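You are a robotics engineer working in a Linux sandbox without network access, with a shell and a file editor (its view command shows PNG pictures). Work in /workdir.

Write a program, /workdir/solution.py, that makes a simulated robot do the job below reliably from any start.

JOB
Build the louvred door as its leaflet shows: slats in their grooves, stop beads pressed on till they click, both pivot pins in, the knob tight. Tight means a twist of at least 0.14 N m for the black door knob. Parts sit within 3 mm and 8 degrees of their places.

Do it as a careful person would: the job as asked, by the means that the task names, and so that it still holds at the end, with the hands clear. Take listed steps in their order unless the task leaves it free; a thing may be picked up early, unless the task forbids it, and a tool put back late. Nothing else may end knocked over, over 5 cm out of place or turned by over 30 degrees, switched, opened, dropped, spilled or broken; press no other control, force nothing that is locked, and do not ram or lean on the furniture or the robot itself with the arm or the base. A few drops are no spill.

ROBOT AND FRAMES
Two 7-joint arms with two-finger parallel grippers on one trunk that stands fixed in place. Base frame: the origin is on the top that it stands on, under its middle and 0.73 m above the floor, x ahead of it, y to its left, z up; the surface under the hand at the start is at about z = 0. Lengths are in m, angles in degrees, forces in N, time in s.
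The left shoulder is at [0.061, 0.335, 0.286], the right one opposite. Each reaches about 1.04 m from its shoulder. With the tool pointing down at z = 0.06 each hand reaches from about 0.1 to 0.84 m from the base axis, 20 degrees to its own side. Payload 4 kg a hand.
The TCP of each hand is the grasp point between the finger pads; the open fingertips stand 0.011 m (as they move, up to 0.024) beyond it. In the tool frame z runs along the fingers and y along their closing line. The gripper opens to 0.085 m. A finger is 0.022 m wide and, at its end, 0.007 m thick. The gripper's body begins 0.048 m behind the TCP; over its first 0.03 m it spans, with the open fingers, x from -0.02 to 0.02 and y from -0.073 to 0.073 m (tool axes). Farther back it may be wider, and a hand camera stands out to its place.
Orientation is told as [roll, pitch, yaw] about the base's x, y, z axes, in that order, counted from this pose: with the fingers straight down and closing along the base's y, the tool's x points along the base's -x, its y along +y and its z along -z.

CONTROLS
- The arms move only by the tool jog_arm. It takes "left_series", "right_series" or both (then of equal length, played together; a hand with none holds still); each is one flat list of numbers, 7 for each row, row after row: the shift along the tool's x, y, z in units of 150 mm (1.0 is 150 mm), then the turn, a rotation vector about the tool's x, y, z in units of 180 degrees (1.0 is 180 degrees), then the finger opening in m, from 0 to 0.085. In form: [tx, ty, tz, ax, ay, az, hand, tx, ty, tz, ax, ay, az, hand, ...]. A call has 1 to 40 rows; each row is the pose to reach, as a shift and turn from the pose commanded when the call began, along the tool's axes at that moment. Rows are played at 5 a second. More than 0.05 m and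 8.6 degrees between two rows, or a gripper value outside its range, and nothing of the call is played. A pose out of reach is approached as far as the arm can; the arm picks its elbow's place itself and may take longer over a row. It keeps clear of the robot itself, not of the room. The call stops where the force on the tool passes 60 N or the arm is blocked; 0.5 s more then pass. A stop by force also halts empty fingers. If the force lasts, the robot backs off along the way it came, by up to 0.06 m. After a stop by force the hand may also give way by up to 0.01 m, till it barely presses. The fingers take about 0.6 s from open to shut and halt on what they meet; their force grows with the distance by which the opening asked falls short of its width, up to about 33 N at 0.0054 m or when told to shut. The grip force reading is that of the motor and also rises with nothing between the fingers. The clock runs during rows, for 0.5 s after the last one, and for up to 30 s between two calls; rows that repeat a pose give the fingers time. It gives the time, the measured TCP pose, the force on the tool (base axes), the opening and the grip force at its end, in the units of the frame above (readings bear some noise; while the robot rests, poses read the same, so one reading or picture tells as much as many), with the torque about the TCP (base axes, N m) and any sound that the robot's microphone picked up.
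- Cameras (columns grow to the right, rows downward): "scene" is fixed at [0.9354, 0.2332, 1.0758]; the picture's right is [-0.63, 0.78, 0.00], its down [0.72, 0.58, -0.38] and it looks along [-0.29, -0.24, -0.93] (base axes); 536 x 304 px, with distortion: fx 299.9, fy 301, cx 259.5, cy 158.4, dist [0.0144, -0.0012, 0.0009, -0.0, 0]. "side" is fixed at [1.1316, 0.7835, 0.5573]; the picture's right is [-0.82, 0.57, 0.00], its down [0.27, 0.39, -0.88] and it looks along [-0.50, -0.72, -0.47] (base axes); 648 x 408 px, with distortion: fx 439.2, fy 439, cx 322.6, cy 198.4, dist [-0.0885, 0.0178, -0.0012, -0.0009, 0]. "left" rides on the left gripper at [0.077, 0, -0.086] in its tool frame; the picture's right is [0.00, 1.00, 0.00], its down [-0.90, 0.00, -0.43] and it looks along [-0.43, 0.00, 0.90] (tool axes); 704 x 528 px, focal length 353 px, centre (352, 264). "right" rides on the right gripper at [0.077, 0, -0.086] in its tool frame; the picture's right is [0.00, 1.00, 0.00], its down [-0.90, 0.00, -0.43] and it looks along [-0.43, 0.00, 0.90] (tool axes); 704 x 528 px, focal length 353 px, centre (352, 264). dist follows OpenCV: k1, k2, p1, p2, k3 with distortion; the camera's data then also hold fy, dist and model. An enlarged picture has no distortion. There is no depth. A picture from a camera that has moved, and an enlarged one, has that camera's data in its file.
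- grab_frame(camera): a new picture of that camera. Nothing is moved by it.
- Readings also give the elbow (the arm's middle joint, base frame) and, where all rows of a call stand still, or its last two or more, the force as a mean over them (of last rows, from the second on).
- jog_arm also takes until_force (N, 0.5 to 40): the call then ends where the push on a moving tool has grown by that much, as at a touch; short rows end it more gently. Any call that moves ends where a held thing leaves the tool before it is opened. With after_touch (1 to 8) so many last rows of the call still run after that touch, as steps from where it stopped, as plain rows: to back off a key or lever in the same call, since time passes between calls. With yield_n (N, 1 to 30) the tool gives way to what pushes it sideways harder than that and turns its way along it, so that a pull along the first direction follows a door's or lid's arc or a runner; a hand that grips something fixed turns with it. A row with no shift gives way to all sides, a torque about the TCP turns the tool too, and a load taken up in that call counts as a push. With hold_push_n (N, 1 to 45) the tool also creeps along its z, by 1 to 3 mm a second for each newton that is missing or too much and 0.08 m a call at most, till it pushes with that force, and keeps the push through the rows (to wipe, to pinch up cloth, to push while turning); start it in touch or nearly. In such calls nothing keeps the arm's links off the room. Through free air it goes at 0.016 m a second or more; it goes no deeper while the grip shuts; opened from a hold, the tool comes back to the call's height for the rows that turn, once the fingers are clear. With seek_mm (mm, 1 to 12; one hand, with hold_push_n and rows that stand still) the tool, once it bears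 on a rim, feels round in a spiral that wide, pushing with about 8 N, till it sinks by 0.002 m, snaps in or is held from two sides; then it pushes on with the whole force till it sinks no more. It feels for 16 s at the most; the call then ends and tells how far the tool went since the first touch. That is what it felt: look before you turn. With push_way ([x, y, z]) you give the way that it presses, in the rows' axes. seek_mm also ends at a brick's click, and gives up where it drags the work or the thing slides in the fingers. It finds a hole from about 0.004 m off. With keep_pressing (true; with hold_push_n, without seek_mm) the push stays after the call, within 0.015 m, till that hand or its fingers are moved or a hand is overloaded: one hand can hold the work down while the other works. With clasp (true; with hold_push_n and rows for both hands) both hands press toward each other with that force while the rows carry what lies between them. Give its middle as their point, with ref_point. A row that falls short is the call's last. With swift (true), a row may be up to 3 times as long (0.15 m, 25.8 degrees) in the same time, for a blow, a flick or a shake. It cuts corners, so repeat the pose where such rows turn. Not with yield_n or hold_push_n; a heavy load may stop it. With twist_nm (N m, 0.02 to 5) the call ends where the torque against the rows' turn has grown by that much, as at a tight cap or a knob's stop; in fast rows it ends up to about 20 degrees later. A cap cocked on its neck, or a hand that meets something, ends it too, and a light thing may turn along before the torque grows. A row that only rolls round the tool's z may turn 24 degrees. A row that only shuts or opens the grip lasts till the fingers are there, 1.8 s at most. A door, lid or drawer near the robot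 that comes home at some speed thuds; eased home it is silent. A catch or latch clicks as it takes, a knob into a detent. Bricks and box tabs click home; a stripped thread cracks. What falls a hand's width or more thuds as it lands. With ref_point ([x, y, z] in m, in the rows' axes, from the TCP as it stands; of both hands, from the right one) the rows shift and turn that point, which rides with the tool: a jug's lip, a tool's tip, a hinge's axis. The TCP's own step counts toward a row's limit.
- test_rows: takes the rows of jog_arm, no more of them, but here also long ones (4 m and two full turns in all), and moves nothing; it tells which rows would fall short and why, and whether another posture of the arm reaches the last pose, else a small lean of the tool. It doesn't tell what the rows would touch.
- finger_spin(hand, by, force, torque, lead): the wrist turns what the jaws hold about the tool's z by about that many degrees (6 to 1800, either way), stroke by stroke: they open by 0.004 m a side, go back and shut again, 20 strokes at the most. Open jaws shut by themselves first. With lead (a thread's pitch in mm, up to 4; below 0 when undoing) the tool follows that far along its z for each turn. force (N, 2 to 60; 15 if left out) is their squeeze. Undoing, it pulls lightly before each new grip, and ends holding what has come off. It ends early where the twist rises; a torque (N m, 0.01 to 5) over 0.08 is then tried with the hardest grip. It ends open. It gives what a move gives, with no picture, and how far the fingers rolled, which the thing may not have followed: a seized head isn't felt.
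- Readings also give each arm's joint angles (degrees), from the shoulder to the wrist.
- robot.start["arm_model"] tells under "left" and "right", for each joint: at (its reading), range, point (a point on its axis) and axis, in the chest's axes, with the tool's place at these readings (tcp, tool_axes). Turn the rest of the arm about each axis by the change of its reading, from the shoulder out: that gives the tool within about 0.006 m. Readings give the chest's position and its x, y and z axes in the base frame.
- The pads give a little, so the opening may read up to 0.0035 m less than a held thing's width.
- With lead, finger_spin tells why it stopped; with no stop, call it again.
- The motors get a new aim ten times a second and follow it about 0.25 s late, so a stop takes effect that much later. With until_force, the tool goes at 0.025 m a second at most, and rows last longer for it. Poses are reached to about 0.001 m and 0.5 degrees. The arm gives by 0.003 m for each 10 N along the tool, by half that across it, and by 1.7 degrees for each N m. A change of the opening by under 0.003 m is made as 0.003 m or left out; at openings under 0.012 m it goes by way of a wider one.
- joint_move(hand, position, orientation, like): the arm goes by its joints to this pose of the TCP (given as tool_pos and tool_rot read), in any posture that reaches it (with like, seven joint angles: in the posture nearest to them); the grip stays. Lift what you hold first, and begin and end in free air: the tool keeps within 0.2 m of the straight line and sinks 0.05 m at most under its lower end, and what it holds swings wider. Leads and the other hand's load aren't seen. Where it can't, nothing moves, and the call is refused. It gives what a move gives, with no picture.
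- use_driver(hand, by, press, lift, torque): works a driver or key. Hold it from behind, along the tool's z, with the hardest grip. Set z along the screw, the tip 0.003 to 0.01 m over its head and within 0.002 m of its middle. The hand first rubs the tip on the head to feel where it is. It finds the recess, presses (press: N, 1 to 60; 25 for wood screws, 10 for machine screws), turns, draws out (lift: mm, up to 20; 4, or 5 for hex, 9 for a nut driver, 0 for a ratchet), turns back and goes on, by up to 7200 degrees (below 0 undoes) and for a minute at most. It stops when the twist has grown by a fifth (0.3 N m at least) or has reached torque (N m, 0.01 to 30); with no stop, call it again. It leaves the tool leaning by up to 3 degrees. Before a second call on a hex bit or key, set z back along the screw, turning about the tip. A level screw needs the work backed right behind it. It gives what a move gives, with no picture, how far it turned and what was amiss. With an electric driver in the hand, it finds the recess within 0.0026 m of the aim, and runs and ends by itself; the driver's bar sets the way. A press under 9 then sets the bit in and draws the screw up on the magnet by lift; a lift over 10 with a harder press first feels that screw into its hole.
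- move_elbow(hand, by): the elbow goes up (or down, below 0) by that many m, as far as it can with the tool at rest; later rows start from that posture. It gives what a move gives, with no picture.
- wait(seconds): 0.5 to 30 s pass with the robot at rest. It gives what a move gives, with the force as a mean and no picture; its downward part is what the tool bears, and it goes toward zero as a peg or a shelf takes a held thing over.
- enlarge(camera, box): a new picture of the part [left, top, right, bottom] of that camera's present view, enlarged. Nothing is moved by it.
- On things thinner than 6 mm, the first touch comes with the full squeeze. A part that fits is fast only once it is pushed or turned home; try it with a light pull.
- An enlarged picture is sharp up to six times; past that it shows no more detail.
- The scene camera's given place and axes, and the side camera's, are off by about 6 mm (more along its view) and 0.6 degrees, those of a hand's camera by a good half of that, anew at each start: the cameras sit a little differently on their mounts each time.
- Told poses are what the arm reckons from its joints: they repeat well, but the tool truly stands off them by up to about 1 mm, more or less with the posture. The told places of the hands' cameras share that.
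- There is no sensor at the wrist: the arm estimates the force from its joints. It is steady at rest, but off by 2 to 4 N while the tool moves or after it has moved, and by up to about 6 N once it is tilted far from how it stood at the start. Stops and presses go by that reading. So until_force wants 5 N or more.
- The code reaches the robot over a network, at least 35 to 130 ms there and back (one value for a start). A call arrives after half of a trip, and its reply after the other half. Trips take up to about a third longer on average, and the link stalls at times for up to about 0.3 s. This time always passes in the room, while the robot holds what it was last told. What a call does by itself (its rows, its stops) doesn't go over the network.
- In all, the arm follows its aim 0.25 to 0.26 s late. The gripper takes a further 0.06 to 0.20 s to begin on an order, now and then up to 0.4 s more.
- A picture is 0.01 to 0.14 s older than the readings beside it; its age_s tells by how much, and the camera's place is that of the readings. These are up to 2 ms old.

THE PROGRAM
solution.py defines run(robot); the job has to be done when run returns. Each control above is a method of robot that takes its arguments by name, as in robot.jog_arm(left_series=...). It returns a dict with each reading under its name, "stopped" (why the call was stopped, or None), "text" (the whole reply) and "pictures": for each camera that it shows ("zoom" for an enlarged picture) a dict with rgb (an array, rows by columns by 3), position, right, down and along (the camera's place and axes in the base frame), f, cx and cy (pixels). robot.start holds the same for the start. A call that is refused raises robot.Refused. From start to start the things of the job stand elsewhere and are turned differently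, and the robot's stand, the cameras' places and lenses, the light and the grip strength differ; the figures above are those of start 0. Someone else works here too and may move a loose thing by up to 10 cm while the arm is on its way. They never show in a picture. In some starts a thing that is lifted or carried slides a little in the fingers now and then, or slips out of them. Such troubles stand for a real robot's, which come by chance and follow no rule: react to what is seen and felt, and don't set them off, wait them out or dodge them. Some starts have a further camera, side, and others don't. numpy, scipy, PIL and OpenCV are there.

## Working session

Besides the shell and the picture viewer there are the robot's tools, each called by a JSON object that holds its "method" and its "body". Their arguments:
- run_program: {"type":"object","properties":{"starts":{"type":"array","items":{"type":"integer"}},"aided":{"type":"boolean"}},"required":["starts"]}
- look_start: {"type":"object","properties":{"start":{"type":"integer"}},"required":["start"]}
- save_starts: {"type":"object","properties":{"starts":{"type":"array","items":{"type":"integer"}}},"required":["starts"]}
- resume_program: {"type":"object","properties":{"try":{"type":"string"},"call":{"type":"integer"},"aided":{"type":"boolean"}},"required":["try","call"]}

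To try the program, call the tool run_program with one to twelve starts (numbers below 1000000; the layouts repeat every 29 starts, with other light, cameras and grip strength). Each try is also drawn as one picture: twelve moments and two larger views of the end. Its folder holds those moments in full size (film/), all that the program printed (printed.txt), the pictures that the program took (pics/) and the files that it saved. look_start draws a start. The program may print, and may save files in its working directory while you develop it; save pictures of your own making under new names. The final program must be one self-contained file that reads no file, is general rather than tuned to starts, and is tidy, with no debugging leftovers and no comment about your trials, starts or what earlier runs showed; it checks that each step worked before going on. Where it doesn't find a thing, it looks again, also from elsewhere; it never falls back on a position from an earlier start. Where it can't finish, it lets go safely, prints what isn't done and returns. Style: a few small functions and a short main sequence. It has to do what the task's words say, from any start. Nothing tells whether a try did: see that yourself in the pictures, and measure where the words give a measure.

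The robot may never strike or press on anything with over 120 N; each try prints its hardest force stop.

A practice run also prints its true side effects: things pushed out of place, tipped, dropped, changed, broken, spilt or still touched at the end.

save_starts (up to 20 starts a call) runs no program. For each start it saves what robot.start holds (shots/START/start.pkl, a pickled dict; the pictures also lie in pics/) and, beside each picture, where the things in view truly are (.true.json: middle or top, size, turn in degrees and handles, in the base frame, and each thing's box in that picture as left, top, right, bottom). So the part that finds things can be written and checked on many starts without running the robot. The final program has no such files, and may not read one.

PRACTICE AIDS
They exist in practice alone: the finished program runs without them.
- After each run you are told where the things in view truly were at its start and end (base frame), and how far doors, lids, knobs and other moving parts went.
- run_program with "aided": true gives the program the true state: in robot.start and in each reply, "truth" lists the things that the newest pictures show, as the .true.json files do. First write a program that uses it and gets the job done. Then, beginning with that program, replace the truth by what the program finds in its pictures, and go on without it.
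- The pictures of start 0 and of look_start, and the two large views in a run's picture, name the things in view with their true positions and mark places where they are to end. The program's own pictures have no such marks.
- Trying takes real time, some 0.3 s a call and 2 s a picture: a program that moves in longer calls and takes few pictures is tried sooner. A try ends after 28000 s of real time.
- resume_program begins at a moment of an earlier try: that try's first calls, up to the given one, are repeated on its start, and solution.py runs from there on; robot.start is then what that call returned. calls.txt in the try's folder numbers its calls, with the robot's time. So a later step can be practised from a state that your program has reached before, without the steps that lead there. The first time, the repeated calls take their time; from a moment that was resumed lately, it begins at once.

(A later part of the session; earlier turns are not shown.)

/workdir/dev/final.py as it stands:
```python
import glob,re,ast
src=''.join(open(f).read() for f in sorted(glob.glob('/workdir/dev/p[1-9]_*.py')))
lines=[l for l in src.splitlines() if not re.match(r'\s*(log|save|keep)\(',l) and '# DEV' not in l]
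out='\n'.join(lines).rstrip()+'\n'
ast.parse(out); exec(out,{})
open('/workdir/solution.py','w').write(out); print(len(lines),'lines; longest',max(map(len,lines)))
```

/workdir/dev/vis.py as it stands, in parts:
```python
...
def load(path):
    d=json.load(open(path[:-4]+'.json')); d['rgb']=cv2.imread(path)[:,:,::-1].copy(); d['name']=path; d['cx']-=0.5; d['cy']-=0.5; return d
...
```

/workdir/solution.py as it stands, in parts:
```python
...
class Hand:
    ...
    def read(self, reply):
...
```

```bash
cd /workdir && for s in 174 0; do echo == $s; sed -n '/^search knob/,$p' runs/046_start$s/log.txt | grep -v "^elbow\|^park" | cut -c1-170; done
```

```text
== 174
search knob 170.0 80.0 [272.75 -24.92  14.1  165.65 -68.61   1.12] 0.87
swing left [16.6, 56.4, 0.5, 33.6, 2.6, 80.4, -16.5] [0.397, 0.235, 0.5191]
pick knob [ 2.47 -0.91  0.06 -0.11  0.03] 0.2
a knob is not where it was; trying again
swing left [27.3, 63.0, 7.6, 34.7, 5.9, 57.2, -27.4] [0.396, 0.1621, 0.4762]
swing right [-5.2, 27.0, -2.2, 82.9, 1.1, 70.1, 2.7] [0.2489, -0.352, 0.6607]
== fit_knob ['', ''] 134.6
swing right [-5.2, 27.0, -2.2, 83.0, 1.1, 70.0, 2.7] [0.2501, -0.3532, 0.6609]
swing right [30.4, 59.8, -8.8, 33.4, 25.2, 64.8, 20.4] [0.376, -0.1511, 0.4991]
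swing right [31.4, 59.6, -4.6, 33.0, 20.7, 64.7, -7.8] [0.3719, -0.1461, 0.4989]
swing right [32.0, 59.5, -2.3, 33.2, 18.5, 64.4, -37.6] [0.37, -0.143, 0.5]
door [-0.24 -0.28 -0.19 -0.   -0.   -0.04] 0.88
search knob 272.75 24.92 [271.26 -98.89  15.55 165.75 -68.67   2.13] 0.86
swing right [32.0, 59.5, -2.3, 33.2, 18.6, 64.4, -37.6] [0.37, -0.143, 0.5]
pick knob [ 0.2   0.27  0.15 -0.11  0.02] 1.0
grip 16.7 [ 0.31 -0.3   0.75  0.19 -0.   -0.02]
swing right [24.7, 65.2, -0.4, 30.9, 14.9, 57.2, -29.8] [0.409, -0.1752, 0.462]
swing left [-31.3, 25.7, -13.1, 91.9, -21.0, 57.4, 47.6] [0.212, 0.4289, 0.6659]
swing left [-45.5, 35.1, -30.2, 98.3, -40.6, 52.7, 83.9] [0.223, 0.505, 0.6319]
swing left [-44.4, 53.2, -37.2, 94.0, -51.0, 58.3, 113.9] [0.2939, 0.569, 0.541]
swing left [-18.0, 65.7, -9.2, 75.2, -73.6, 92.8, 140.1] [0.4229, 0.454, 0.4602]
swing right [-2.0, 27.5, -21.7, 94.1, -21.5, 43.7, -10.7] [0.252, -0.3419, 0.6601]
swing right [-33.9, 50.3, -61.0, 109.1, -52.7, 11.8, 30.4] [0.321, -0.516, 0.5589]
swing right [-10.7, 58.1, -21.4, 114.3, -119.6, 70.2, 90.9] [0.4091, -0.4021, 0.51]
taken 31.9 [4.4 2.1 2.3]
swing right [-9.0, 33.8, -11.3, 110.9, -86.3, 47.5, 54.0] [0.2891, -0.372, 0.6358]
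swing right [20.9, 29.7, 14.3, 88.4, -42.6, 55.1, 5.3] [0.258, -0.2599, 0.6511]
swing right [36.7, 42.3, 23.7, 58.0, -15.7, 82.2, -16.4] [0.292, -0.1639, 0.595]
swing left [-2.4, 45.2, -8.7, 98.7, -89.6, 58.2, 126.2] [0.358, 0.3481, 0.5828]
swing left [19.9, 32.1, 10.0, 97.7, -74.3, 42.1, 79.3] [0.273, 0.2592, 0.642]
swing left [48.9, 39.2, 45.5, 77.4, -49.8, 60.7, 23.3] [0.243, 0.1319, 0.6089]
swing left [39.7, 55.4, 36.6, 33.5, -29.4, 96.2, -20.0] [0.3329, 0.1129, 0.522]
swing left [39.2, 46.3, 24.5, 67.6, -18.4, 69.7, -15.4] [0.3011, 0.1408, 0.5748]
held knob [ 1.43  0.11 -1.95 -0.2  -0.09  0.  ] 0.97 31.9
door [-0.14 -0.3   0.38  0.04 -0.03 -0.06] 0.91
on [ 0.2   0.07  3.88  0.24 -0.22  0.25] [-1.6  0.8  4.6]
swing left [38.5, 45.9, 23.6, 66.1, -17.5, 71.4, -15.5] [0.3021, 0.1451, 0.5772]
knob [-0.12 -0.96  4.64  0.15  0.65 -0.  ] 0.94
door [ 0.37 -0.93  0.21  0.04 -0.03  0.07] 0.88
['time: 309.9', 'fingers rolled: 720.0', 'strokes: 5'] [-0.23  0.36 -2.01]
['time: 370.2', 'fingers rolled: 720.0', 'strokes: 5'] [-0.86  0.43 -3.21]
['time: 438.5', 'fingers rolled: 683.0', 'strokes: 6', 'stopped: the twist at the wrist rose to the torque asked for'] [-1.05 -0.06 -4.91]
knob [-1.02 -1.15 -1.21  0.26  0.7   0.  ] 0.92
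door [-0.64 -1.11  0.31  0.04 -0.03 -0.01] 0.94
The door is built.
swing left [29.1, 44.9, 3.8, 65.6, -2.5, 69.8, -25.9] [0.3221, 0.19, 0.5841]
swing right [12.9, 27.9, 26.2, 83.7, -12.6, 71.4, 14.7] [0.2562, -0.2911, 0.6561]
== 0
search knob 170.0 80.0 [272.96 -24.08  15.02 145.59 103.01   0.96] 0.9
swing left [16.3, 56.4, -1.0, 33.7, 3.7, 80.4, -16.8] [0.3979, 0.237, 0.5192]
pick knob [-0.58  0.14  0.23  0.02  0.02] 1.0
grip 16.8 [ 0.94  0.46 -0.38  0.07  0.2   0.01]
swing left [26.4, 65.5, 6.8, 30.1, 6.9, 57.4, -27.4] [0.406, 0.165, 0.4599]
swing right [-22.0, 23.1, -15.3, 96.1, -19.5, 51.7, 36.8] [0.2098, -0.397, 0.6729]
swing right [-41.7, 33.8, -34.6, 102.2, -41.9, 45.0, 80.0] [0.2279, -0.4881, 0.6378]
swing right [-33.9, 48.5, -23.5, 96.7, -63.6, 63.4, 121.7] [0.317, -0.51, 0.5671]
swing right [-28.7, 70.2, -31.1, 74.5, -57.9, 79.8, 134.0] [0.4028, -0.5251, 0.431]
swing left [3.3, 26.5, -13.4, 94.1, -27.2, 45.7, -5.6] [0.247, 0.325, 0.663]
swing left [-33.0, 48.7, -57.9, 109.0, -59.5, 14.6, 36.6] [0.3181, 0.5071, 0.5671]
swing left [-10.7, 57.8, -21.4, 114.3, -119.7, 69.7, 90.8] [0.4079, 0.402, 0.5119]
taken 32.0 [ 0.1 -0.9  1.1]
swing left [-9.0, 33.6, -11.5, 110.8, -86.1, 46.9, 53.5] [0.288, 0.3721, 0.637]
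swing left [20.8, 29.8, 14.2, 87.9, -41.9, 55.4, 5.2] [0.2579, 0.261, 0.65]
swing left [36.2, 42.2, 23.3, 57.9, -15.9, 82.3, -16.6] [0.2928, 0.1669, 0.596]
swing right [-2.6, 45.6, -8.7, 98.0, -89.0, 58.5, 125.6] [0.359, -0.3489, 0.581]
swing right [19.9, 32.2, 9.8, 97.6, -74.4, 41.9, 79.4] [0.2731, -0.2579, 0.641]
swing right [49.1, 39.2, 45.5, 77.7, -49.5, 60.1, 23.4] [0.2418, -0.1309, 0.6089]
swing right [38.2, 55.6, 32.3, 32.0, -26.3, 96.5, -21.5] [0.338, -0.119, 0.5212]
swing right [43.2, 55.9, 20.0, 46.2, -16.8, 80.2, -29.1] [0.3189, -0.0948, 0.52]
held knob [ 0.75  0.12 -1.77 -0.06 -0.02  0.  ] 0.98 32.0
door [ 0.31  0.12  0.89  0.02 -0.05  0.05] 0.93
on [ 0.37 -0.41  3.54  0.22  0.05 -0.03] [-0.9 -1.9  1.4]
swing right [42.8, 55.2, 19.2, 45.6, -16.1, 80.9, -28.6] [0.3182, -0.099, 0.5242]
knob [ 0.41 -0.03  4.24  0.1   0.6  -0.  ] 0.96
door [ 1.24 -0.01  0.21  0.02 -0.05  0.04] 0.91
['time: 249.4', 'fingers rolled: 720.0', 'strokes: 5'] [-0.94  0.49 -1.61]
['time: 308.6', 'fingers rolled: 720.0', 'strokes: 5'] [-1.11  0.26 -3.  ]
['time: 375.8', 'fingers rolled: 682.0', 'strokes: 6', 'stopped: the twist at the wrist rose to the torque asked for'] [ 0.26  1.74 -3.8 ]
knob [ 0.7   0.74 -1.62  0.08  0.71 -0.  ] 0.95
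door [ 1.26  0.77  0.17  0.05 -0.04 -0.03] 0.92
The door is built.
swing left [28.9, 44.6, 3.2, 66.0, -2.3, 69.4, -25.5] [0.3221, 0.192, 0.5849]
swing right [10.8, 27.4, 22.5, 83.8, -10.5, 70.9, 12.6] [0.254, -0.2989, 0.6578]
```

```bash
cd /workdir && python dev/final.py && cp solution.py dev/final_v5.py && (python -m pyflakes solution.py 2>&1 | head); python - <<'E'
import ast,re
src=open('/workdir/solution.py').read(); t=ast.parse(src)
names=[n.name for n in ast.walk(t) if isinstance(n,(ast.FunctionDef,ast.ClassDef))]+[x.id for n in t.body if isinstance(n,ast.Assign) for tt in n.targets for x in ast.walk(tt) if isinstance(x,ast.Name)]
print('unused globals:',[n for n in names if len(re.findall(r'\b'+n+r'\b',src))<2])
for f in ast.walk(t):
    if isinstance(f,ast.FunctionDef):
        st={x.id for x in ast.walk(f) if isinstance(x,ast.Name) and isinstance(x.ctx,ast.Store)}|{a.arg for a in f.args.args}
        ld={x.id for x in ast.walk(f) if isinstance(x,ast.Name) and isinstance(x.ctx,ast.Load)}
        u=st-ld-{'_','self'}
        if u: print(f.name,u)
print([ (i+1,len(l)) for i,l in enumerate(src.splitlines()) if len(l)>125])
E
grep -n "#" solution.py; grep -n "open(\|pickle\|truth\|print(" solution.py; sed -n '/^def fit_knob/,/^# ---.*the job/p' solution.py
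```

```text
1368 lines; longest 125
python3.13: No module named pyflakes
unused globals: []
[]
22:# ---------------------------------------------------------------- poses
58:# ---------------------------------------------------------------- shapes, as lists of convex pieces
85:# The door's axes: origin under its middle at table height, y along the stiles.
99:# The two pegs under a bead, in the axes of that bead when it is home.
103:# ---------------------------------------------------------------- pictures
277:# ---------------------------------------------------------------- hands
395:# ---------------------------------------------------------------- finding the door
492:# ---------------------------------------------------------------- the parts and their places
501:    patch: tuple    # its length and width, seen from above
502:    lies: list      # ways in which it may lie on the table
503:    turns: list     # turns that leave it looking the same
504:    grips: list     # (hand's pose, cost) for taking it up wherever it lies
507:AWKWARD = 20    # the cost from which a grip is a last resort
534:# The pin's x runs from the middle of its collar to the tip of its plug.
542:# The knob's z runs from its stem to its crown.
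595:# ---------------------------------------------------------------- searching for a part
723:# ---------------------------------------------------------------- taking a part up
780:            if hand.pose[2, 3] > goal[2, 3] + 2:    # a finger stands on the slat's edge
965:# ---------------------------------------------------------------- slats
1024:# ---------------------------------------------------------------- stop beads
1068:# ---------------------------------------------------------------- pivot pins
1147:# ---------------------------------------------------------------- knob
1199:    slant = norm(held[:2, 2])     # a slanted grip brings the wrist nearer to the leaflet
1277:# ---------------------------------------------------------------- the job
1354:    insist(hands, fit_pins, hands, tries=3)     # they sit loosely and may work out while the knob is turned
1307:            print(f"{trouble}; trying again")
1363:        print("The door is built.")
1366:        print(f"Not finished: {trouble}. Not fitted:", {name: missing.count(name) for name in missing})
def fit_knob(hands, last_seen):
    """Screws the knob tight, after setting it on the stud unless it is there already."""
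    stud = hands[0].door @ spots(hands[0], KNOB)[0].pose
    knob = find_knob(hands, last_seen)
    if norm(knob[:3, 3] - stud[:3, 3]) > 9 or knob[2, 2] < 0.9:
        start_knob(hands, knob, last_seen)
    last_seen[:] = stud
    hand = min(hands, key=lambda hand: norm(stud[:3, 3] - hand.shoulder))
    home = sight_knob(hand)
    hand.go(shift(*home[:3, 3]) @ grip_at(0, 0), step=15)
    for _ in range(6):
        hand.read(hand.robot.finger_spin(hand=hand.side, by=720, force=20, torque=KNOB_TORQUE, lead=1.0))
        if hand.reply["stopped"]:
            break
    tight = "twist" in (hand.reply["stopped"] or "")
    hand.go(46, None, shift(z=35) @ hand.pose)
    sight_knob(hand)
    if not tight:
        raise Trouble("the knob does not get tight")
    spots(hand, KNOB)[0].filled = True


# ---------------------------------------------------------------- the job
```

{"method": "run_program", "body": {"starts": [200,201,202,203,204,205,206,207,208,209,210,211]}}

```text
start 200: the program ran to its end; ended at 1006 s after 498 calls; force stops 0; side effects: none; picture: runs/047_start200/film.png
truly, at the start (base frame, m): white louvre slat middle [0.555, -0.246, 0.028], turned -180.0 degrees; white louvre slat middle [0.555, -0.276, 0.028], turned -180.0 degrees; white louvre slat middle [0.555, -0.306, 0.028], turned -180.0 degrees; white louvre slat middle [0.555, -0.336, 0.028], turned -180.0 degrees; white louvre slat middle [0.555, -0.366, 0.028], turned -180.0 degrees; white louvre slat middle [0.555, -0.396, 0.028], turned -180.0 degrees; white louvre slat middle [0.555, 0.266, 0.028], turned -180.0 degrees; white louvre slat middle [0.555, 0.296, 0.028], turned -180.0 degrees; white louvre slat middle [0.555, 0.326, 0.028], turned -180.0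 degrees; white louvre slat middle [0.555, 0.356, 0.028], turned -180.0 degrees; white louvre slat middle [0.555, 0.386, 0.028], turned -180.0 degrees; white louvre slat middle [0.555, 0.416, 0.028], turned -180.0 degrees; pivot pin middle [0.691, -0.324, 0.029], turned 0.0 degrees; pivot pin middle [0.691, 0.344, 0.029], turned 180.0 degrees; green stop bead middle [0.765, -0.31, 0.025], turned 90.0 degrees; green stop bead middle [0.765, -0.115, 0.025], turned 90.0 degrees
truly, at the end (base frame, m): white louvre slat middle [0.586, -0.146, 0.043], turned 90.0 degrees; white louvre slat middle [0.586, -0.122, 0.043], turned 90.0 degrees; white louvre slat middle [0.586, -0.098, 0.043], turned 90.0 degrees; white louvre slat middle [0.586, -0.074, 0.043], turned 90.0 degrees; white louvre slat middle [0.586, -0.05, 0.043], turned 90.0 degrees; white louvre slat middle [0.585, -0.026, 0.043], turned 90.0 degrees; white louvre slat middle [0.586, 0.046, 0.043], turned 90.0 degrees; white louvre slat middle [0.586, 0.07, 0.043], turned 90.0 degrees; white louvre slat middle [0.586, 0.094, 0.043], turned 90.0 degrees; white louvre slat middle [0.586, 0.118, 0.043], turned 90.0 degrees; white louvre slat middle [0.586, 0.142, 0.043], turned 90.0 degrees; white louvre slat middle [0.587, 0.166, 0.043], turned 90.0 degrees; pivot pin middle [0.676, -0.197, 0.043], turned -12.0 degrees; pivot pin middle [0.677, 0.218, 0.043], turned -169.0 degrees; green stop bead middle [0.669, -0.086, 0.066], turned 90.0 degrees; green stop bead middle [0.503, -0.086, 0.066], turned 90.0 degrees
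the right hand was stopped: stopped in row 10 (right hand): the held thing left the tool; the commanded pose is now the measured one; trying again
a slat had to be pushed into the open; trying again
a slat has to be laid down for a better grip; trying again
The door is built.

start 201: the program ran to its end; ended at 942 s after 458 calls; force stops 0; side effects: none; picture: runs/047_start201/film.png
truly, at the start (base frame, m): white louvre slat middle [0.555, -0.196, 0.028], turned -177.0 degrees; white louvre slat middle [0.555, -0.226, 0.028], turned -177.0 degrees; white louvre slat middle [0.555, -0.256, 0.028], turned -177.0 degrees; white louvre slat middle [0.555, -0.286, 0.028], turned -177.0 degrees; white louvre slat middle [0.555, -0.316, 0.028], turned -177.0 degrees; white louvre slat middle [0.555, -0.346, 0.028], turned -177.0 degrees; white louvre slat middle [0.555, 0.316, 0.028], turned -177.0 degrees; white louvre slat middle [0.555, 0.346, 0.028], turned -177.0 degrees; white louvre slat middle [0.555, 0.376, 0.028], turned -177.0 degrees; white louvre slat middle [0.555, 0.406, 0.028], turned -177.0 degrees; white louvre slat middle [0.555, 0.436, 0.028], turned -177.0 degrees; white louvre slat middle [0.555, 0.466, 0.028], turned -177.0 degrees; pivot pin middle [0.691, -0.274, 0.029], turned 0.0 degrees; pivot pin middle [0.691, 0.394, 0.029], turned 180.0 degrees; green stop bead middle [0.765, -0.26, 0.025], turned 90.0 degrees; green stop bead middle [0.765, -0.065, 0.025], turned 90.0 degrees
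truly, at the end (base frame, m): white louvre slat middle [0.587, -0.096, 0.043], turned 90.0 degrees; white louvre slat middle [0.586, -0.072, 0.043], turned 90.0 degrees; white louvre slat middle [0.585, -0.048, 0.043], turned 90.0 degrees; white louvre slat middle [0.586, -0.024, 0.043], turned 90.0 degrees; white louvre slat middle [0.586, 0.0, 0.043], turned 90.0 degrees; white louvre slat middle [0.585, 0.024, 0.043], turned 90.0 degrees; white louvre slat middle [0.585, 0.096, 0.043], turned 90.0 degrees; white louvre slat middle [0.585, 0.12, 0.043], turned 90.0 degrees; white louvre slat middle [0.586, 0.144, 0.043], turned 90.0 degrees; white louvre slat middle [0.585, 0.168, 0.043], turned 90.0 degrees; white louvre slat middle [0.586, 0.192, 0.043], turned 90.0 degrees; white louvre slat middle [0.584, 0.216, 0.043], turned 90.0 degrees; pivot pin middle [0.677, -0.147, 0.043], turned -9.0 degrees; pivot pin middle [0.676, 0.268, 0.043], turned -170.0 degrees; green stop bead middle [0.669, -0.036, 0.066], turned 90.0 degrees; green stop bead middle [0.503, -0.036, 0.066], turned 90.0 degrees
The door is built.

start 202: the program ran to its end; ended at 1058 s after 506 calls; force stops 0; side effects: none; picture: runs/047_start202/film.png
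truly, at the start (base frame, m): white louvre slat middle [0.505, -0.246, 0.028], turned 180.0 degrees; white louvre slat middle [0.505, -0.276, 0.028], turned 180.0 degrees; white louvre slat middle [0.505, -0.306, 0.028], turned 180.0 degrees; white louvre slat middle [0.505, -0.336, 0.028], turned 180.0 degrees; white louvre slat middle [0.505, -0.366, 0.028], turned 180.0 degrees; white louvre slat middle [0.505, -0.396, 0.028], turned 180.0 degrees; white louvre slat middle [0.505, 0.266, 0.028], turned 180.0 degrees; white louvre slat middle [0.505, 0.296, 0.028], turned 180.0 degrees; white louvre slat middle [0.505, 0.326, 0.028], turned 180.0 degrees; white louvre slat middle [0.505, 0.356, 0.028], turned 180.0 degrees; white louvre slat middle [0.505, 0.386, 0.028], turned 180.0 degrees; white louvre slat middle [0.505, 0.416, 0.028], turned 180.0 degrees; pivot pin middle [0.641, -0.324, 0.029], turned 0.0 degrees; pivot pin middle [0.641, 0.344, 0.029], turned 180.0 degrees; green stop bead middle [0.715, -0.31, 0.025], turned 90.0 degrees; green stop bead middle [0.715, -0.115, 0.025], turned 90.0 degrees
truly, at the end (base frame, m): white louvre slat middle [0.535, -0.146, 0.043], turned 90.0 degrees; white louvre slat middle [0.535, -0.122, 0.043], turned 90.0 degrees; white louvre slat middle [0.535, -0.098, 0.043], turned 90.0 degrees; white louvre slat middle [0.535, -0.074, 0.043], turned 90.0 degrees; white louvre slat middle [0.535, -0.05, 0.043], turned 90.0 degrees; white louvre slat middle [0.536, -0.026, 0.043], turned 90.0 degrees; white louvre slat middle [0.535, 0.046, 0.043], turned 90.0 degrees; white louvre slat middle [0.535, 0.07, 0.043], turned 90.0 degrees; white louvre slat middle [0.536, 0.094, 0.043], turned 90.0 degrees; white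 louvre slat middle [0.535, 0.118, 0.043], turned 90.0 degrees; white louvre slat middle [0.536, 0.142, 0.043], turned 90.0 degrees; white louvre slat middle [0.536, 0.166, 0.043], turned 90.0 degrees; pivot pin middle [0.626, -0.198, 0.043], turned -10.0 degrees; pivot pin middle [0.627, 0.218, 0.043], turned -171.0 degrees; green stop bead middle [0.618, -0.086, 0.066], turned 90.0 degrees; green stop bead middle [0.452, -0.086, 0.066], turned 90.0 degrees
a pivot pin is not where it was; trying again
the knob had to be laid down for a better grip; trying again
The door is built.

start 203: the program ran to its end; ended at 931 s after 452 calls; force stops 0; side effects: none; picture: runs/047_start203/film.png
truly, at the start (base frame, m): white louvre slat middle [0.555, -0.196, 0.028], turned -180.0 degrees; white louvre slat middle [0.555, -0.226, 0.028], turned -180.0 degrees; white louvre slat middle [0.555, -0.256, 0.028], turned -180.0 degrees; white louvre slat middle [0.555, -0.286, 0.028], turned -180.0 degrees; white louvre slat middle [0.555, -0.316, 0.028], turned -180.0 degrees; white louvre slat middle [0.555, -0.346, 0.028], turned -180.0 degrees; white louvre slat middle [0.555, 0.316, 0.028], turned -180.0 degrees; white louvre slat middle [0.555, 0.346, 0.028], turned -180.0 degrees; white louvre slat middle [0.555, 0.376, 0.028], turned -180.0 degrees; white louvre slat middle [0.555, 0.406, 0.028], turned -180.0 degrees; white louvre slat middle [0.555, 0.436, 0.028], turned -180.0 degrees; white louvre slat middle [0.555, 0.466, 0.028], turned -180.0 degrees; pivot pin middle [0.691, -0.274, 0.029], turned 0.0 degrees; pivot pin middle [0.691, 0.394, 0.029], turned 180.0 degrees; green stop bead middle [0.765, -0.26, 0.025], turned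 90.0 degrees; green stop bead middle [0.765, -0.065, 0.025], turned 90.0 degrees
truly, at the end (base frame, m): white louvre slat middle [0.586, -0.096, 0.043], turned 90.0 degrees; white louvre slat middle [0.585, -0.072, 0.043], turned 90.0 degrees; white louvre slat middle [0.585, -0.048, 0.043], turned 90.0 degrees; white louvre slat middle [0.586, -0.024, 0.043], turned 90.0 degrees; white louvre slat middle [0.586, 0.0, 0.043], turned 90.0 degrees; white louvre slat middle [0.585, 0.024, 0.043], turned 90.0 degrees; white louvre slat middle [0.584, 0.096, 0.043], turned 90.0 degrees; white louvre slat middle [0.585, 0.12, 0.043], turned 90.0 degrees; white louvre slat middle [0.585, 0.144, 0.043], turned 90.0 degrees; white louvre slat middle [0.584, 0.168, 0.043], turned 90.0 degrees; white louvre slat middle [0.585, 0.192, 0.043], turned 90.0 degrees; white louvre slat middle [0.585, 0.216, 0.043], turned 90.0 degrees; pivot pin middle [0.677, -0.147, 0.043], turned -11.0 degrees; pivot pin middle [0.674, 0.268, 0.043], turned -166.0 degrees; green stop bead middle [0.669, -0.036, 0.066], turned 90.0 degrees; green stop bead middle [0.503, -0.036, 0.066], turned 90.0 degrees
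The door is built.

start 204: the program ran to its end; ended at 857 s after 420 calls; force stops 0; side effects: none; picture: runs/047_start204/film.png
truly, at the start (base frame, m): white louvre slat middle [0.505, -0.246, 0.028], turned -180.0 degrees; white louvre slat middle [0.505, -0.276, 0.028], turned -180.0 degrees; white louvre slat middle [0.505, -0.306, 0.028], turned -180.0 degrees; white louvre slat middle [0.505, -0.336, 0.028], turned -180.0 degrees; white louvre slat middle [0.505, -0.366, 0.028], turned -180.0 degrees; white louvre slat middle [0.505, -0.396, 0.028], turned -180.0 degrees; white louvre slat middle [0.505, 0.266, 0.028], turned -180.0 degrees; white louvre slat middle [0.505, 0.296, 0.028], turned -180.0 degrees; white louvre slat middle [0.505, 0.326, 0.028], turned -180.0 degrees; white louvre slat middle [0.505, 0.356, 0.028], turned -180.0 degrees; white louvre slat middle [0.505, 0.386, 0.028], turned -180.0 degrees; white louvre slat middle [0.505, 0.416, 0.028], turned -180.0 degrees; pivot pin middle [0.641, -0.324, 0.029], turned 0.0 degrees; pivot pin middle [0.641, 0.344, 0.029], turned 180.0 degrees; green stop bead middle [0.715, -0.31, 0.025], turned 90.0 degrees; green stop bead middle [0.715, -0.115, 0.025], turned 90.0 degrees
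truly, at the end (base frame, m): white louvre slat middle [0.535, -0.146, 0.043], turned 90.0 degrees; white louvre slat middle [0.535, -0.122, 0.043], turned 90.0 degrees; white louvre slat middle [0.535, -0.098, 0.043], turned 90.0 degrees; white louvre slat middle [0.536, -0.074, 0.043], turned 90.0 degrees; white louvre slat middle [0.534, -0.05, 0.043], turned 90.0 degrees; white louvre slat middle [0.535, -0.026, 0.043], turned 90.0 degrees; white louvre slat middle [0.535, 0.046, 0.043], turned 90.0 degrees; white louvre slat middle [0.535, 0.07, 0.043], turned 90.0 degrees; white louvre slat middle [0.535, 0.094, 0.043], turned 90.0 degrees; white louvre slat middle [0.535, 0.118, 0.043], turned 90.0 degrees; white louvre slat middle [0.535, 0.142, 0.043], turned 90.0 degrees; white louvre slat middle [0.535, 0.166, 0.043], turned 90.0 degrees; pivot pin middle [0.625, -0.198, 0.043], turned -13.0 degrees; pivot pin middle [0.626, 0.218, 0.043], turned -168.0 degrees; green stop bead middle [0.618, -0.086, 0.066], turned 90.0 degrees; green stop bead middle [0.452, -0.086, 0.066], turned 90.0 degrees
The door is built.

start 205: the program ran to its end; ended at 931 s after 463 calls; force stops 0; side effects: none; picture: runs/047_start205/film.png
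truly, at the start (base frame, m): white louvre slat middle [0.555, -0.246, 0.028], turned 180.0 degrees; white louvre slat middle [0.555, -0.276, 0.028], turned 180.0 degrees; white louvre slat middle [0.555, -0.306, 0.028], turned 180.0 degrees; white louvre slat middle [0.555, -0.336, 0.028], turned 180.0 degrees; white louvre slat middle [0.555, -0.366, 0.028], turned 180.0 degrees; white louvre slat middle [0.555, -0.396, 0.028], turned 180.0 degrees; white louvre slat middle [0.555, 0.266, 0.028], turned 180.0 degrees; white louvre slat middle [0.555, 0.296, 0.028], turned 180.0 degrees; white louvre slat middle [0.555, 0.326, 0.028], turned 180.0 degrees; white louvre slat middle [0.555, 0.356, 0.028], turned 180.0 degrees; white louvre slat middle [0.555, 0.386, 0.028], turned 180.0 degrees; white louvre slat middle [0.555, 0.416, 0.028], turned 180.0 degrees; pivot pin middle [0.691, -0.324, 0.029], turned 0.0 degrees; pivot pin middle [0.691, 0.344, 0.029], turned 180.0 degrees; green stop bead middle [0.765, -0.31, 0.025], turned 90.0 degrees; green stop bead middle [0.765, -0.115, 0.025], turned 90.0 degrees
truly, at the end (base frame, m): white louvre slat middle [0.585, -0.146, 0.043], turned 90.0 degrees; white louvre slat middle [0.585, -0.122, 0.043], turned 90.0 degrees; white louvre slat middle [0.585, -0.098, 0.043], turned 90.0 degrees; white louvre slat middle [0.586, -0.074, 0.043], turned 90.0 degrees; white louvre slat middle [0.586, -0.05, 0.043], turned 90.0 degrees; white louvre slat middle [0.585, -0.026, 0.043], turned 90.0 degrees; white louvre slat middle [0.585, 0.046, 0.043], turned 90.0 degrees; white louvre slat middle [0.586, 0.07, 0.043], turned 90.0 degrees; white louvre slat middle [0.586, 0.094, 0.043], turned 90.0 degrees; white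 louvre slat middle [0.586, 0.118, 0.043], turned 90.0 degrees; white louvre slat middle [0.585, 0.142, 0.043], turned 90.0 degrees; white louvre slat middle [0.585, 0.166, 0.043], turned 90.0 degrees; pivot pin middle [0.676, -0.197, 0.043], turned -10.0 degrees; pivot pin middle [0.676, 0.218, 0.043], turned -169.0 degrees; green stop bead middle [0.669, -0.086, 0.066], turned 90.0 degrees; green stop bead middle [0.503, -0.086, 0.066], turned 90.0 degrees
a slat slid in the fingers; trying again
The door is built.

start 206: the program ran to its end; ended at 882 s after 418 calls; force stops 0; side effects: none; picture: runs/047_start206/film.png
truly, at the start (base frame, m): white louvre slat middle [0.555, -0.296, 0.028], turned 180.0 degrees; white louvre slat middle [0.555, -0.326, 0.028], turned 180.0 degrees; white louvre slat middle [0.555, -0.356, 0.028], turned 180.0 degrees; white louvre slat middle [0.555, -0.386, 0.028], turned 180.0 degrees; white louvre slat middle [0.555, -0.416, 0.028], turned 180.0 degrees; white louvre slat middle [0.555, -0.446, 0.028], turned 180.0 degrees; white louvre slat middle [0.555, 0.216, 0.028], turned 180.0 degrees; white louvre slat middle [0.555, 0.246, 0.028], turned 180.0 degrees; white louvre slat middle [0.555, 0.276, 0.028], turned 180.0 degrees; white louvre slat middle [0.555, 0.306, 0.028], turned 180.0 degrees; white louvre slat middle [0.555, 0.336, 0.028], turned 180.0 degrees; white louvre slat middle [0.555, 0.366, 0.028], turned 180.0 degrees; pivot pin middle [0.691, -0.374, 0.029], turned 0.0 degrees; pivot pin middle [0.691, 0.294, 0.029], turned 180.0 degrees; green stop bead middle [0.765, -0.36, 0.025], turned 90.0 degrees; green stop bead middle [0.765, -0.165, 0.025], turned 90.0 degrees
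truly, at the end (base frame, m): white louvre slat middle [0.586, -0.196, 0.043], turned 90.0 degrees; white louvre slat middle [0.585, -0.172, 0.043], turned 90.0 degrees; white louvre slat middle [0.586, -0.148, 0.043], turned 90.0 degrees; white louvre slat middle [0.586, -0.124, 0.043], turned 90.0 degrees; white louvre slat middle [0.586, -0.1, 0.043], turned 90.0 degrees; white louvre slat middle [0.586, -0.076, 0.043], turned 90.0 degrees; white louvre slat middle [0.586, -0.004, 0.043], turned 90.0 degrees; white louvre slat middle [0.586, 0.02, 0.043], turned 90.0 degrees; white louvre slat middle [0.587, 0.044, 0.043], turned 90.0 degrees; white louvre slat middle [0.586, 0.068, 0.043], turned 90.0 degrees; white louvre slat middle [0.586, 0.092, 0.043], turned 90.0 degrees; white louvre slat middle [0.586, 0.116, 0.043], turned 90.0 degrees; pivot pin middle [0.677, -0.247, 0.043], turned -10.0 degrees; pivot pin middle [0.677, 0.168, 0.043], turned -170.0 degrees; green stop bead middle [0.669, -0.135, 0.066], turned 90.0 degrees; green stop bead middle [0.503, -0.135, 0.066], turned 90.0 degrees
The door is built.

start 207: the program ran to its end; ended at 899 s after 442 calls; force stops 0; side effects: none; picture: runs/047_start207/film.png
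truly, at the start (base frame, m): white louvre slat middle [0.505, -0.146, 0.028], turned -180.0 degrees; white louvre slat middle [0.505, -0.176, 0.028], turned -180.0 degrees; white louvre slat middle [0.505, -0.206, 0.028], turned -180.0 degrees; white louvre slat middle [0.505, -0.236, 0.028], turned -180.0 degrees; white louvre slat middle [0.505, -0.266, 0.028], turned -180.0 degrees; white louvre slat middle [0.505, -0.296, 0.028], turned -180.0 degrees; white louvre slat middle [0.505, 0.366, 0.028], turned -180.0 degrees; white louvre slat middle [0.505, 0.396, 0.028], turned -180.0 degrees; white louvre slat middle [0.505, 0.426, 0.028], turned -180.0 degrees; white louvre slat middle [0.505, 0.456, 0.028], turned -180.0 degrees; white louvre slat middle [0.505, 0.486, 0.028], turned -180.0 degrees; white louvre slat middle [0.505, 0.516, 0.028], turned -180.0 degrees; pivot pin middle [0.641, -0.224, 0.029], turned 0.0 degrees; pivot pin middle [0.641, 0.444, 0.029], turned 180.0 degrees; green stop bead middle [0.715, -0.21, 0.025], turned 90.0 degrees; green stop bead middle [0.715, -0.015, 0.025], turned 90.0 degrees
truly, at the end (base frame, m): white louvre slat middle [0.535, -0.047, 0.043], turned 90.0 degrees; white louvre slat middle [0.536, -0.023, 0.043], turned 90.0 degrees; white louvre slat middle [0.535, 0.001, 0.043], turned 90.0 degrees; white louvre slat middle [0.535, 0.025, 0.043], turned 90.0 degrees; white louvre slat middle [0.535, 0.049, 0.043], turned 90.0 degrees; white louvre slat middle [0.535, 0.073, 0.043], turned 90.0 degrees; white louvre slat middle [0.535, 0.145, 0.043], turned 90.0 degrees; white louvre slat middle [0.534, 0.169, 0.043], turned 90.0 degrees; white louvre slat middle [0.535, 0.193, 0.043], turned 90.0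 degrees; white louvre slat middle [0.535, 0.217, 0.043], turned 90.0 degrees; white louvre slat middle [0.534, 0.241, 0.043], turned 90.0 degrees; white louvre slat middle [0.535, 0.265, 0.043], turned 90.0 degrees; pivot pin middle [0.626, -0.098, 0.043], turned -13.0 degrees; pivot pin middle [0.625, 0.317, 0.043], turned -167.0 degrees; green stop bead middle [0.618, 0.014, 0.066], turned 90.0 degrees; green stop bead middle [0.452, 0.013, 0.066], turned 90.0 degrees
the left hand was stopped: stopped in row 4 (left hand): the held thing left the tool; the commanded pose is now the measured one; trying again
The door is built.

start 208: the program ran to its end; ended at 926 s after 463 calls; force stops 0; side effects: none; picture: runs/047_start208/film.png
truly, at the start (base frame, m): white louvre slat middle [0.555, -0.296, 0.028], turned 180.0 degrees; white louvre slat middle [0.555, -0.326, 0.028], turned 180.0 degrees; white louvre slat middle [0.555, -0.356, 0.028], turned 180.0 degrees; white louvre slat middle [0.555, -0.386, 0.028], turned 180.0 degrees; white louvre slat middle [0.555, -0.416, 0.028], turned 180.0 degrees; white louvre slat middle [0.555, -0.446, 0.028], turned 180.0 degrees; white louvre slat middle [0.555, 0.216, 0.028], turned 180.0 degrees; white louvre slat middle [0.555, 0.246, 0.028], turned 180.0 degrees; white louvre slat middle [0.555, 0.276, 0.028], turned 180.0 degrees; white louvre slat middle [0.555, 0.306, 0.028], turned 180.0 degrees; white louvre slat middle [0.555, 0.336, 0.028], turned 180.0 degrees; white louvre slat middle [0.555, 0.366, 0.028], turned 180.0 degrees; pivot pin middle [0.691, -0.374, 0.029], turned 0.0 degrees; pivot pin middle [0.691, 0.294, 0.029], turned 180.0 degrees; green stop bead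 middle [0.765, -0.36, 0.025], turned 90.0 degrees; green stop bead middle [0.765, -0.165, 0.025], turned 90.0 degrees
truly, at the end (base frame, m): white louvre slat middle [0.586, -0.197, 0.043], turned 90.0 degrees; white louvre slat middle [0.586, -0.173, 0.043], turned 90.0 degrees; white louvre slat middle [0.585, -0.149, 0.043], turned 90.0 degrees; white louvre slat middle [0.585, -0.125, 0.043], turned 90.0 degrees; white louvre slat middle [0.586, -0.101, 0.043], turned 90.0 degrees; white louvre slat middle [0.586, -0.077, 0.043], turned 90.0 degrees; white louvre slat middle [0.586, -0.005, 0.043], turned 90.0 degrees; white louvre slat middle [0.585, 0.019, 0.043], turned 90.0 degrees; white louvre slat middle [0.586, 0.043, 0.043], turned 90.0 degrees; white louvre slat middle [0.585, 0.067, 0.043], turned 90.0 degrees; white louvre slat middle [0.585, 0.091, 0.043], turned 90.0 degrees; white louvre slat middle [0.585, 0.115, 0.043], turned 90.0 degrees; pivot pin middle [0.676, -0.248, 0.043], turned -11.0 degrees; pivot pin middle [0.675, 0.167, 0.043], turned -168.0 degrees; green stop bead middle [0.669, -0.136, 0.066], turned 90.0 degrees; green stop bead middle [0.503, -0.137, 0.066], turned 90.0 degrees
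The door is built.

start 209: the program ran to its end; ended at 937 s after 455 calls; force stops 0; side effects: none; picture: runs/047_start209/film.png
truly, at the start (base frame, m): white louvre slat middle [0.605, -0.296, 0.028], turned -178.0 degrees; white louvre slat middle [0.605, -0.326, 0.028], turned -178.0 degrees; white louvre slat middle [0.605, -0.356, 0.028], turned -178.0 degrees; white louvre slat middle [0.605, -0.386, 0.028], turned -178.0 degrees; white louvre slat middle [0.605, -0.416, 0.028], turned -178.0 degrees; white louvre slat middle [0.605, -0.446, 0.028], turned -178.0 degrees; white louvre slat middle [0.605, 0.216, 0.028], turned -178.0 degrees; white louvre slat middle [0.605, 0.246, 0.028], turned -178.0 degrees; white louvre slat middle [0.605, 0.276, 0.028], turned -178.0 degrees; white louvre slat middle [0.605, 0.306, 0.028], turned -178.0 degrees; white louvre slat middle [0.605, 0.336, 0.028], turned -178.0 degrees; white louvre slat middle [0.605, 0.366, 0.028], turned -178.0 degrees; pivot pin middle [0.741, -0.374, 0.029], turned 0.0 degrees; pivot pin middle [0.741, 0.294, 0.029], turned 180.0 degrees; green stop bead middle [0.815, -0.36, 0.025], turned 90.0 degrees; green stop bead middle [0.815, -0.165, 0.025], turned 90.0 degrees
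truly, at the end (base frame, m): white louvre slat middle [0.636, -0.197, 0.043], turned 90.0 degrees; white louvre slat middle [0.635, -0.173, 0.043], turned 90.0 degrees; white louvre slat middle [0.636, -0.149, 0.043], turned 90.0 degrees; white louvre slat middle [0.635, -0.125, 0.043], turned 90.0 degrees; white louvre slat middle [0.636, -0.101, 0.043], turned 90.0 degrees; white louvre slat middle [0.636, -0.077, 0.043], turned 90.0 degrees; white louvre slat middle [0.637, -0.005, 0.043], turned 90.0 degrees; white louvre slat middle [0.636, 0.019, 0.043], turned 90.0 degrees; white louvre slat middle [0.636, 0.043, 0.043], turned 90.0 degrees; white louvre slat middle [0.636, 0.067, 0.043], turned 90.0 degrees; white louvre slat middle [0.637, 0.091, 0.043], turned 90.0 degrees; white louvre slat middle [0.636, 0.115, 0.043], turned 90.0 degrees; pivot pin middle [0.726, -0.249, 0.043], turned -12.0 degrees; pivot pin middle [0.727, 0.166, 0.043], turned -170.0 degrees; green stop bead middle [0.719, -0.137, 0.066], turned 90.0 degrees; green stop bead middle [0.553, -0.137, 0.067], turned 90.0 degrees
The door is built.

start 210: the program ran to its end; ended at 973 s after 498 calls; force stops 0; side effects: none; picture: runs/047_start210/film.png
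truly, at the start (base frame, m): white louvre slat middle [0.505, -0.146, 0.028], turned -180.0 degrees; white louvre slat middle [0.505, -0.176, 0.028], turned -180.0 degrees; white louvre slat middle [0.505, -0.206, 0.028], turned -180.0 degrees; white louvre slat middle [0.505, -0.236, 0.028], turned -180.0 degrees; white louvre slat middle [0.505, -0.266, 0.028], turned -180.0 degrees; white louvre slat middle [0.505, -0.296, 0.028], turned -180.0 degrees; white louvre slat middle [0.505, 0.366, 0.028], turned -180.0 degrees; white louvre slat middle [0.505, 0.396, 0.028], turned -180.0 degrees; white louvre slat middle [0.505, 0.426, 0.028], turned -180.0 degrees; white louvre slat middle [0.505, 0.456, 0.028], turned -180.0 degrees; white louvre slat middle [0.505, 0.486, 0.028], turned -180.0 degrees; white louvre slat middle [0.505, 0.516, 0.028], turned -180.0 degrees; pivot pin middle [0.641, -0.224, 0.029], turned 0.0 degrees; pivot pin middle [0.641, 0.444, 0.029], turned 180.0 degrees; green stop bead middle [0.715, -0.21, 0.025], turned 90.0 degrees; green stop bead middle [0.715, -0.015, 0.025], turned 90.0 degrees
truly, at the end (base frame, m): white louvre slat middle [0.536, -0.047, 0.043], turned 90.0 degrees; white louvre slat middle [0.536, -0.023, 0.043], turned 90.0 degrees; white louvre slat middle [0.536, 0.001, 0.043], turned 90.0 degrees; white louvre slat middle [0.536, 0.025, 0.043], turned 90.0 degrees; white louvre slat middle [0.535, 0.049, 0.043], turned 90.0 degrees; white louvre slat middle [0.535, 0.073, 0.043], turned 90.0 degrees; white louvre slat middle [0.536, 0.145, 0.043], turned 90.0 degrees; white louvre slat middle [0.535, 0.169, 0.043], turned 90.0 degrees; white louvre slat middle [0.536, 0.193, 0.043], turned 90.0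 degrees; white louvre slat middle [0.536, 0.217, 0.043], turned 90.0 degrees; white louvre slat middle [0.536, 0.241, 0.043], turned 90.0 degrees; white louvre slat middle [0.537, 0.265, 0.043], turned 90.0 degrees; pivot pin middle [0.626, -0.098, 0.043], turned -12.0 degrees; pivot pin middle [0.627, 0.317, 0.043], turned -169.0 degrees; green stop bead middle [0.619, 0.013, 0.066], turned 90.0 degrees; green stop bead middle [0.453, 0.013, 0.066], turned 90.0 degrees
the left hand was stopped: stopped in row 5 (left hand): the held thing left the tool; the commanded pose is now the measured one; trying again
a slat slid in the fingers; trying again
the right hand was stopped: stopped in row 3 (right hand): the held thing left the tool; the commanded pose is now the measured one; trying again
The door is built.

start 211: the program ran to its end; ended at 904 s after 448 calls; force stops 0; side effects: none; picture: runs/047_start211/film.png
truly, at the start (base frame, m): white louvre slat middle [0.555, -0.246, 0.028], turned 180.0 degrees; white louvre slat middle [0.555, -0.276, 0.028], turned 180.0 degrees; white louvre slat middle [0.555, -0.306, 0.028], turned 180.0 degrees; white louvre slat middle [0.555, -0.336, 0.028], turned 180.0 degrees; white louvre slat middle [0.555, -0.366, 0.028], turned 180.0 degrees; white louvre slat middle [0.555, -0.396, 0.028], turned 180.0 degrees; white louvre slat middle [0.555, 0.266, 0.028], turned 180.0 degrees; white louvre slat middle [0.555, 0.296, 0.028], turned 180.0 degrees; white louvre slat middle [0.555, 0.326, 0.028], turned 180.0 degrees; white louvre slat middle [0.555, 0.356, 0.028], turned 180.0 degrees; white louvre slat middle [0.555, 0.386, 0.028], turned 180.0 degrees; white louvre slat middle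 [0.555, 0.416, 0.028], turned 180.0 degrees; pivot pin middle [0.691, -0.324, 0.029], turned 0.0 degrees; pivot pin middle [0.691, 0.344, 0.029], turned 180.0 degrees; green stop bead middle [0.765, -0.31, 0.025], turned 90.0 degrees; green stop bead middle [0.765, -0.115, 0.025], turned 90.0 degrees
truly, at the end (base frame, m): white louvre slat middle [0.586, -0.146, 0.043], turned 90.0 degrees; white louvre slat middle [0.585, -0.122, 0.043], turned 90.0 degrees; white louvre slat middle [0.585, -0.098, 0.043], turned 90.0 degrees; white louvre slat middle [0.585, -0.074, 0.043], turned 90.0 degrees; white louvre slat middle [0.585, -0.05, 0.043], turned 90.0 degrees; white louvre slat middle [0.585, -0.026, 0.043], turned 90.0 degrees; white louvre slat middle [0.585, 0.046, 0.043], turned 90.0 degrees; white louvre slat middle [0.585, 0.07, 0.043], turned 90.0 degrees; white louvre slat middle [0.585, 0.094, 0.043], turned 90.0 degrees; white louvre slat middle [0.584, 0.118, 0.043], turned 90.0 degrees; white louvre slat middle [0.584, 0.142, 0.043], turned 90.0 degrees; white louvre slat middle [0.584, 0.166, 0.043], turned 90.0 degrees; pivot pin middle [0.676, -0.197, 0.043], turned -14.0 degrees; pivot pin middle [0.675, 0.218, 0.043], turned -168.0 degrees; green stop bead middle [0.668, -0.086, 0.066], turned 90.0 degrees; green stop bead middle [0.502, -0.086, 0.066], turned 90.0 degrees
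The door is built.
```

```bash
cd /workdir; cmp solution.py dev/final_v5.py && echo same; ls runs/047_start200 runs/047_start200/film; ls runs/047_start200/pics | tail -8; for s in $(seq 200 211); do echo "$s: thud $(grep -rli thud runs/047_start$s/*.txt runs/047_start$s/pics/*.json 2>/dev/null | wc -l) leant $(grep -rli leant runs/047_start$s/*.txt 2>/dev/null| wc -l) spins $(grep -c finger_spin runs/047_start$s/calls.txt)"; done; python - <<'E'
import json,glob
t=json.load(open(glob.glob('/workdir/shots/0/pics/*scene.true.json')[0]))['things']
print([x for x in t if 'pin' in x['name']])
E
grep -h "^pin " runs/044_start1*/log.txt | tail -8
```

```text
same
runs/047_start200:
calls.txt
film
film.png
pics
printed.txt
solution.py

runs/047_start200/film:
00_0s.png
01_35s.png
02_62s.png
03_99s.png
04_145s.png
05_181s.png
06_254s.png
07_340s.png
08_514s.png
09_704s.png
10_841s.png
11_1006s.png
519_left.json
519_left.png
529_left.json
529_left.png
537_left.json
537_left.png
539_right.json
539_right.png
200: thud 0 leant 0 spins 3
201: thud 0 leant 0 spins 3
202: thud 0 leant 0 spins 3
203: thud 0 leant 0 spins 3
204: thud 0 leant 0 spins 3
205: thud 0 leant 0 spins 3
206: thud 0 leant 0 spins 3
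207: thud 0 leant 0 spins 3
208: thud 0 leant 0 spins 3
209: thud 0 leant 0 spins 3
210: thud 0 leant 0 spins 3
211: thud 0 leant 0 spins 3
[{'name': 'pivot pin', 'centre': [0.691, -0.274, 0.029], 'size': [0.018, 0.018, 0.046], 'yaw': 0.0, 'tilt': 90, 'foot_top_z': [0.018, 0.039], 'box': [193, 135, 203, 144]}, {'name': 'pivot pin', 'centre': [0.691, 0.394, 0.029], 'size': [0.018, 0.018, 0.046], 'yaw': 180.0, 'tilt': 90, 'foot_top_z': [0.018, 0.039], 'box': [335, 250, 348, 260]}]
pin [-11.09  -0.16  -0.21  -0.    -0.81   0.08] 0.6
pin [-9.17 -0.14 -0.15  0.   -0.8   0.16] 0.59
pin [-11.18  -0.04  -0.57  -0.     0.51  -0.15] 0.62
pin [-9.08 -0.11 -0.07  0.   -0.75  0.15] 0.51
pin [-0.33  0.33 -0.54  0.   -1.63 -0.4 ] 0.62
pin [-0.67  0.65 -0.29  0.   -1.17 -0.26] 0.48
pin [-0.92  0.26 -0.52  0.   -0.98 -0.2 ] 0.69
pin [-0.92  0.08 -0.71  0.   -1.17 -0.56] 0.54
```

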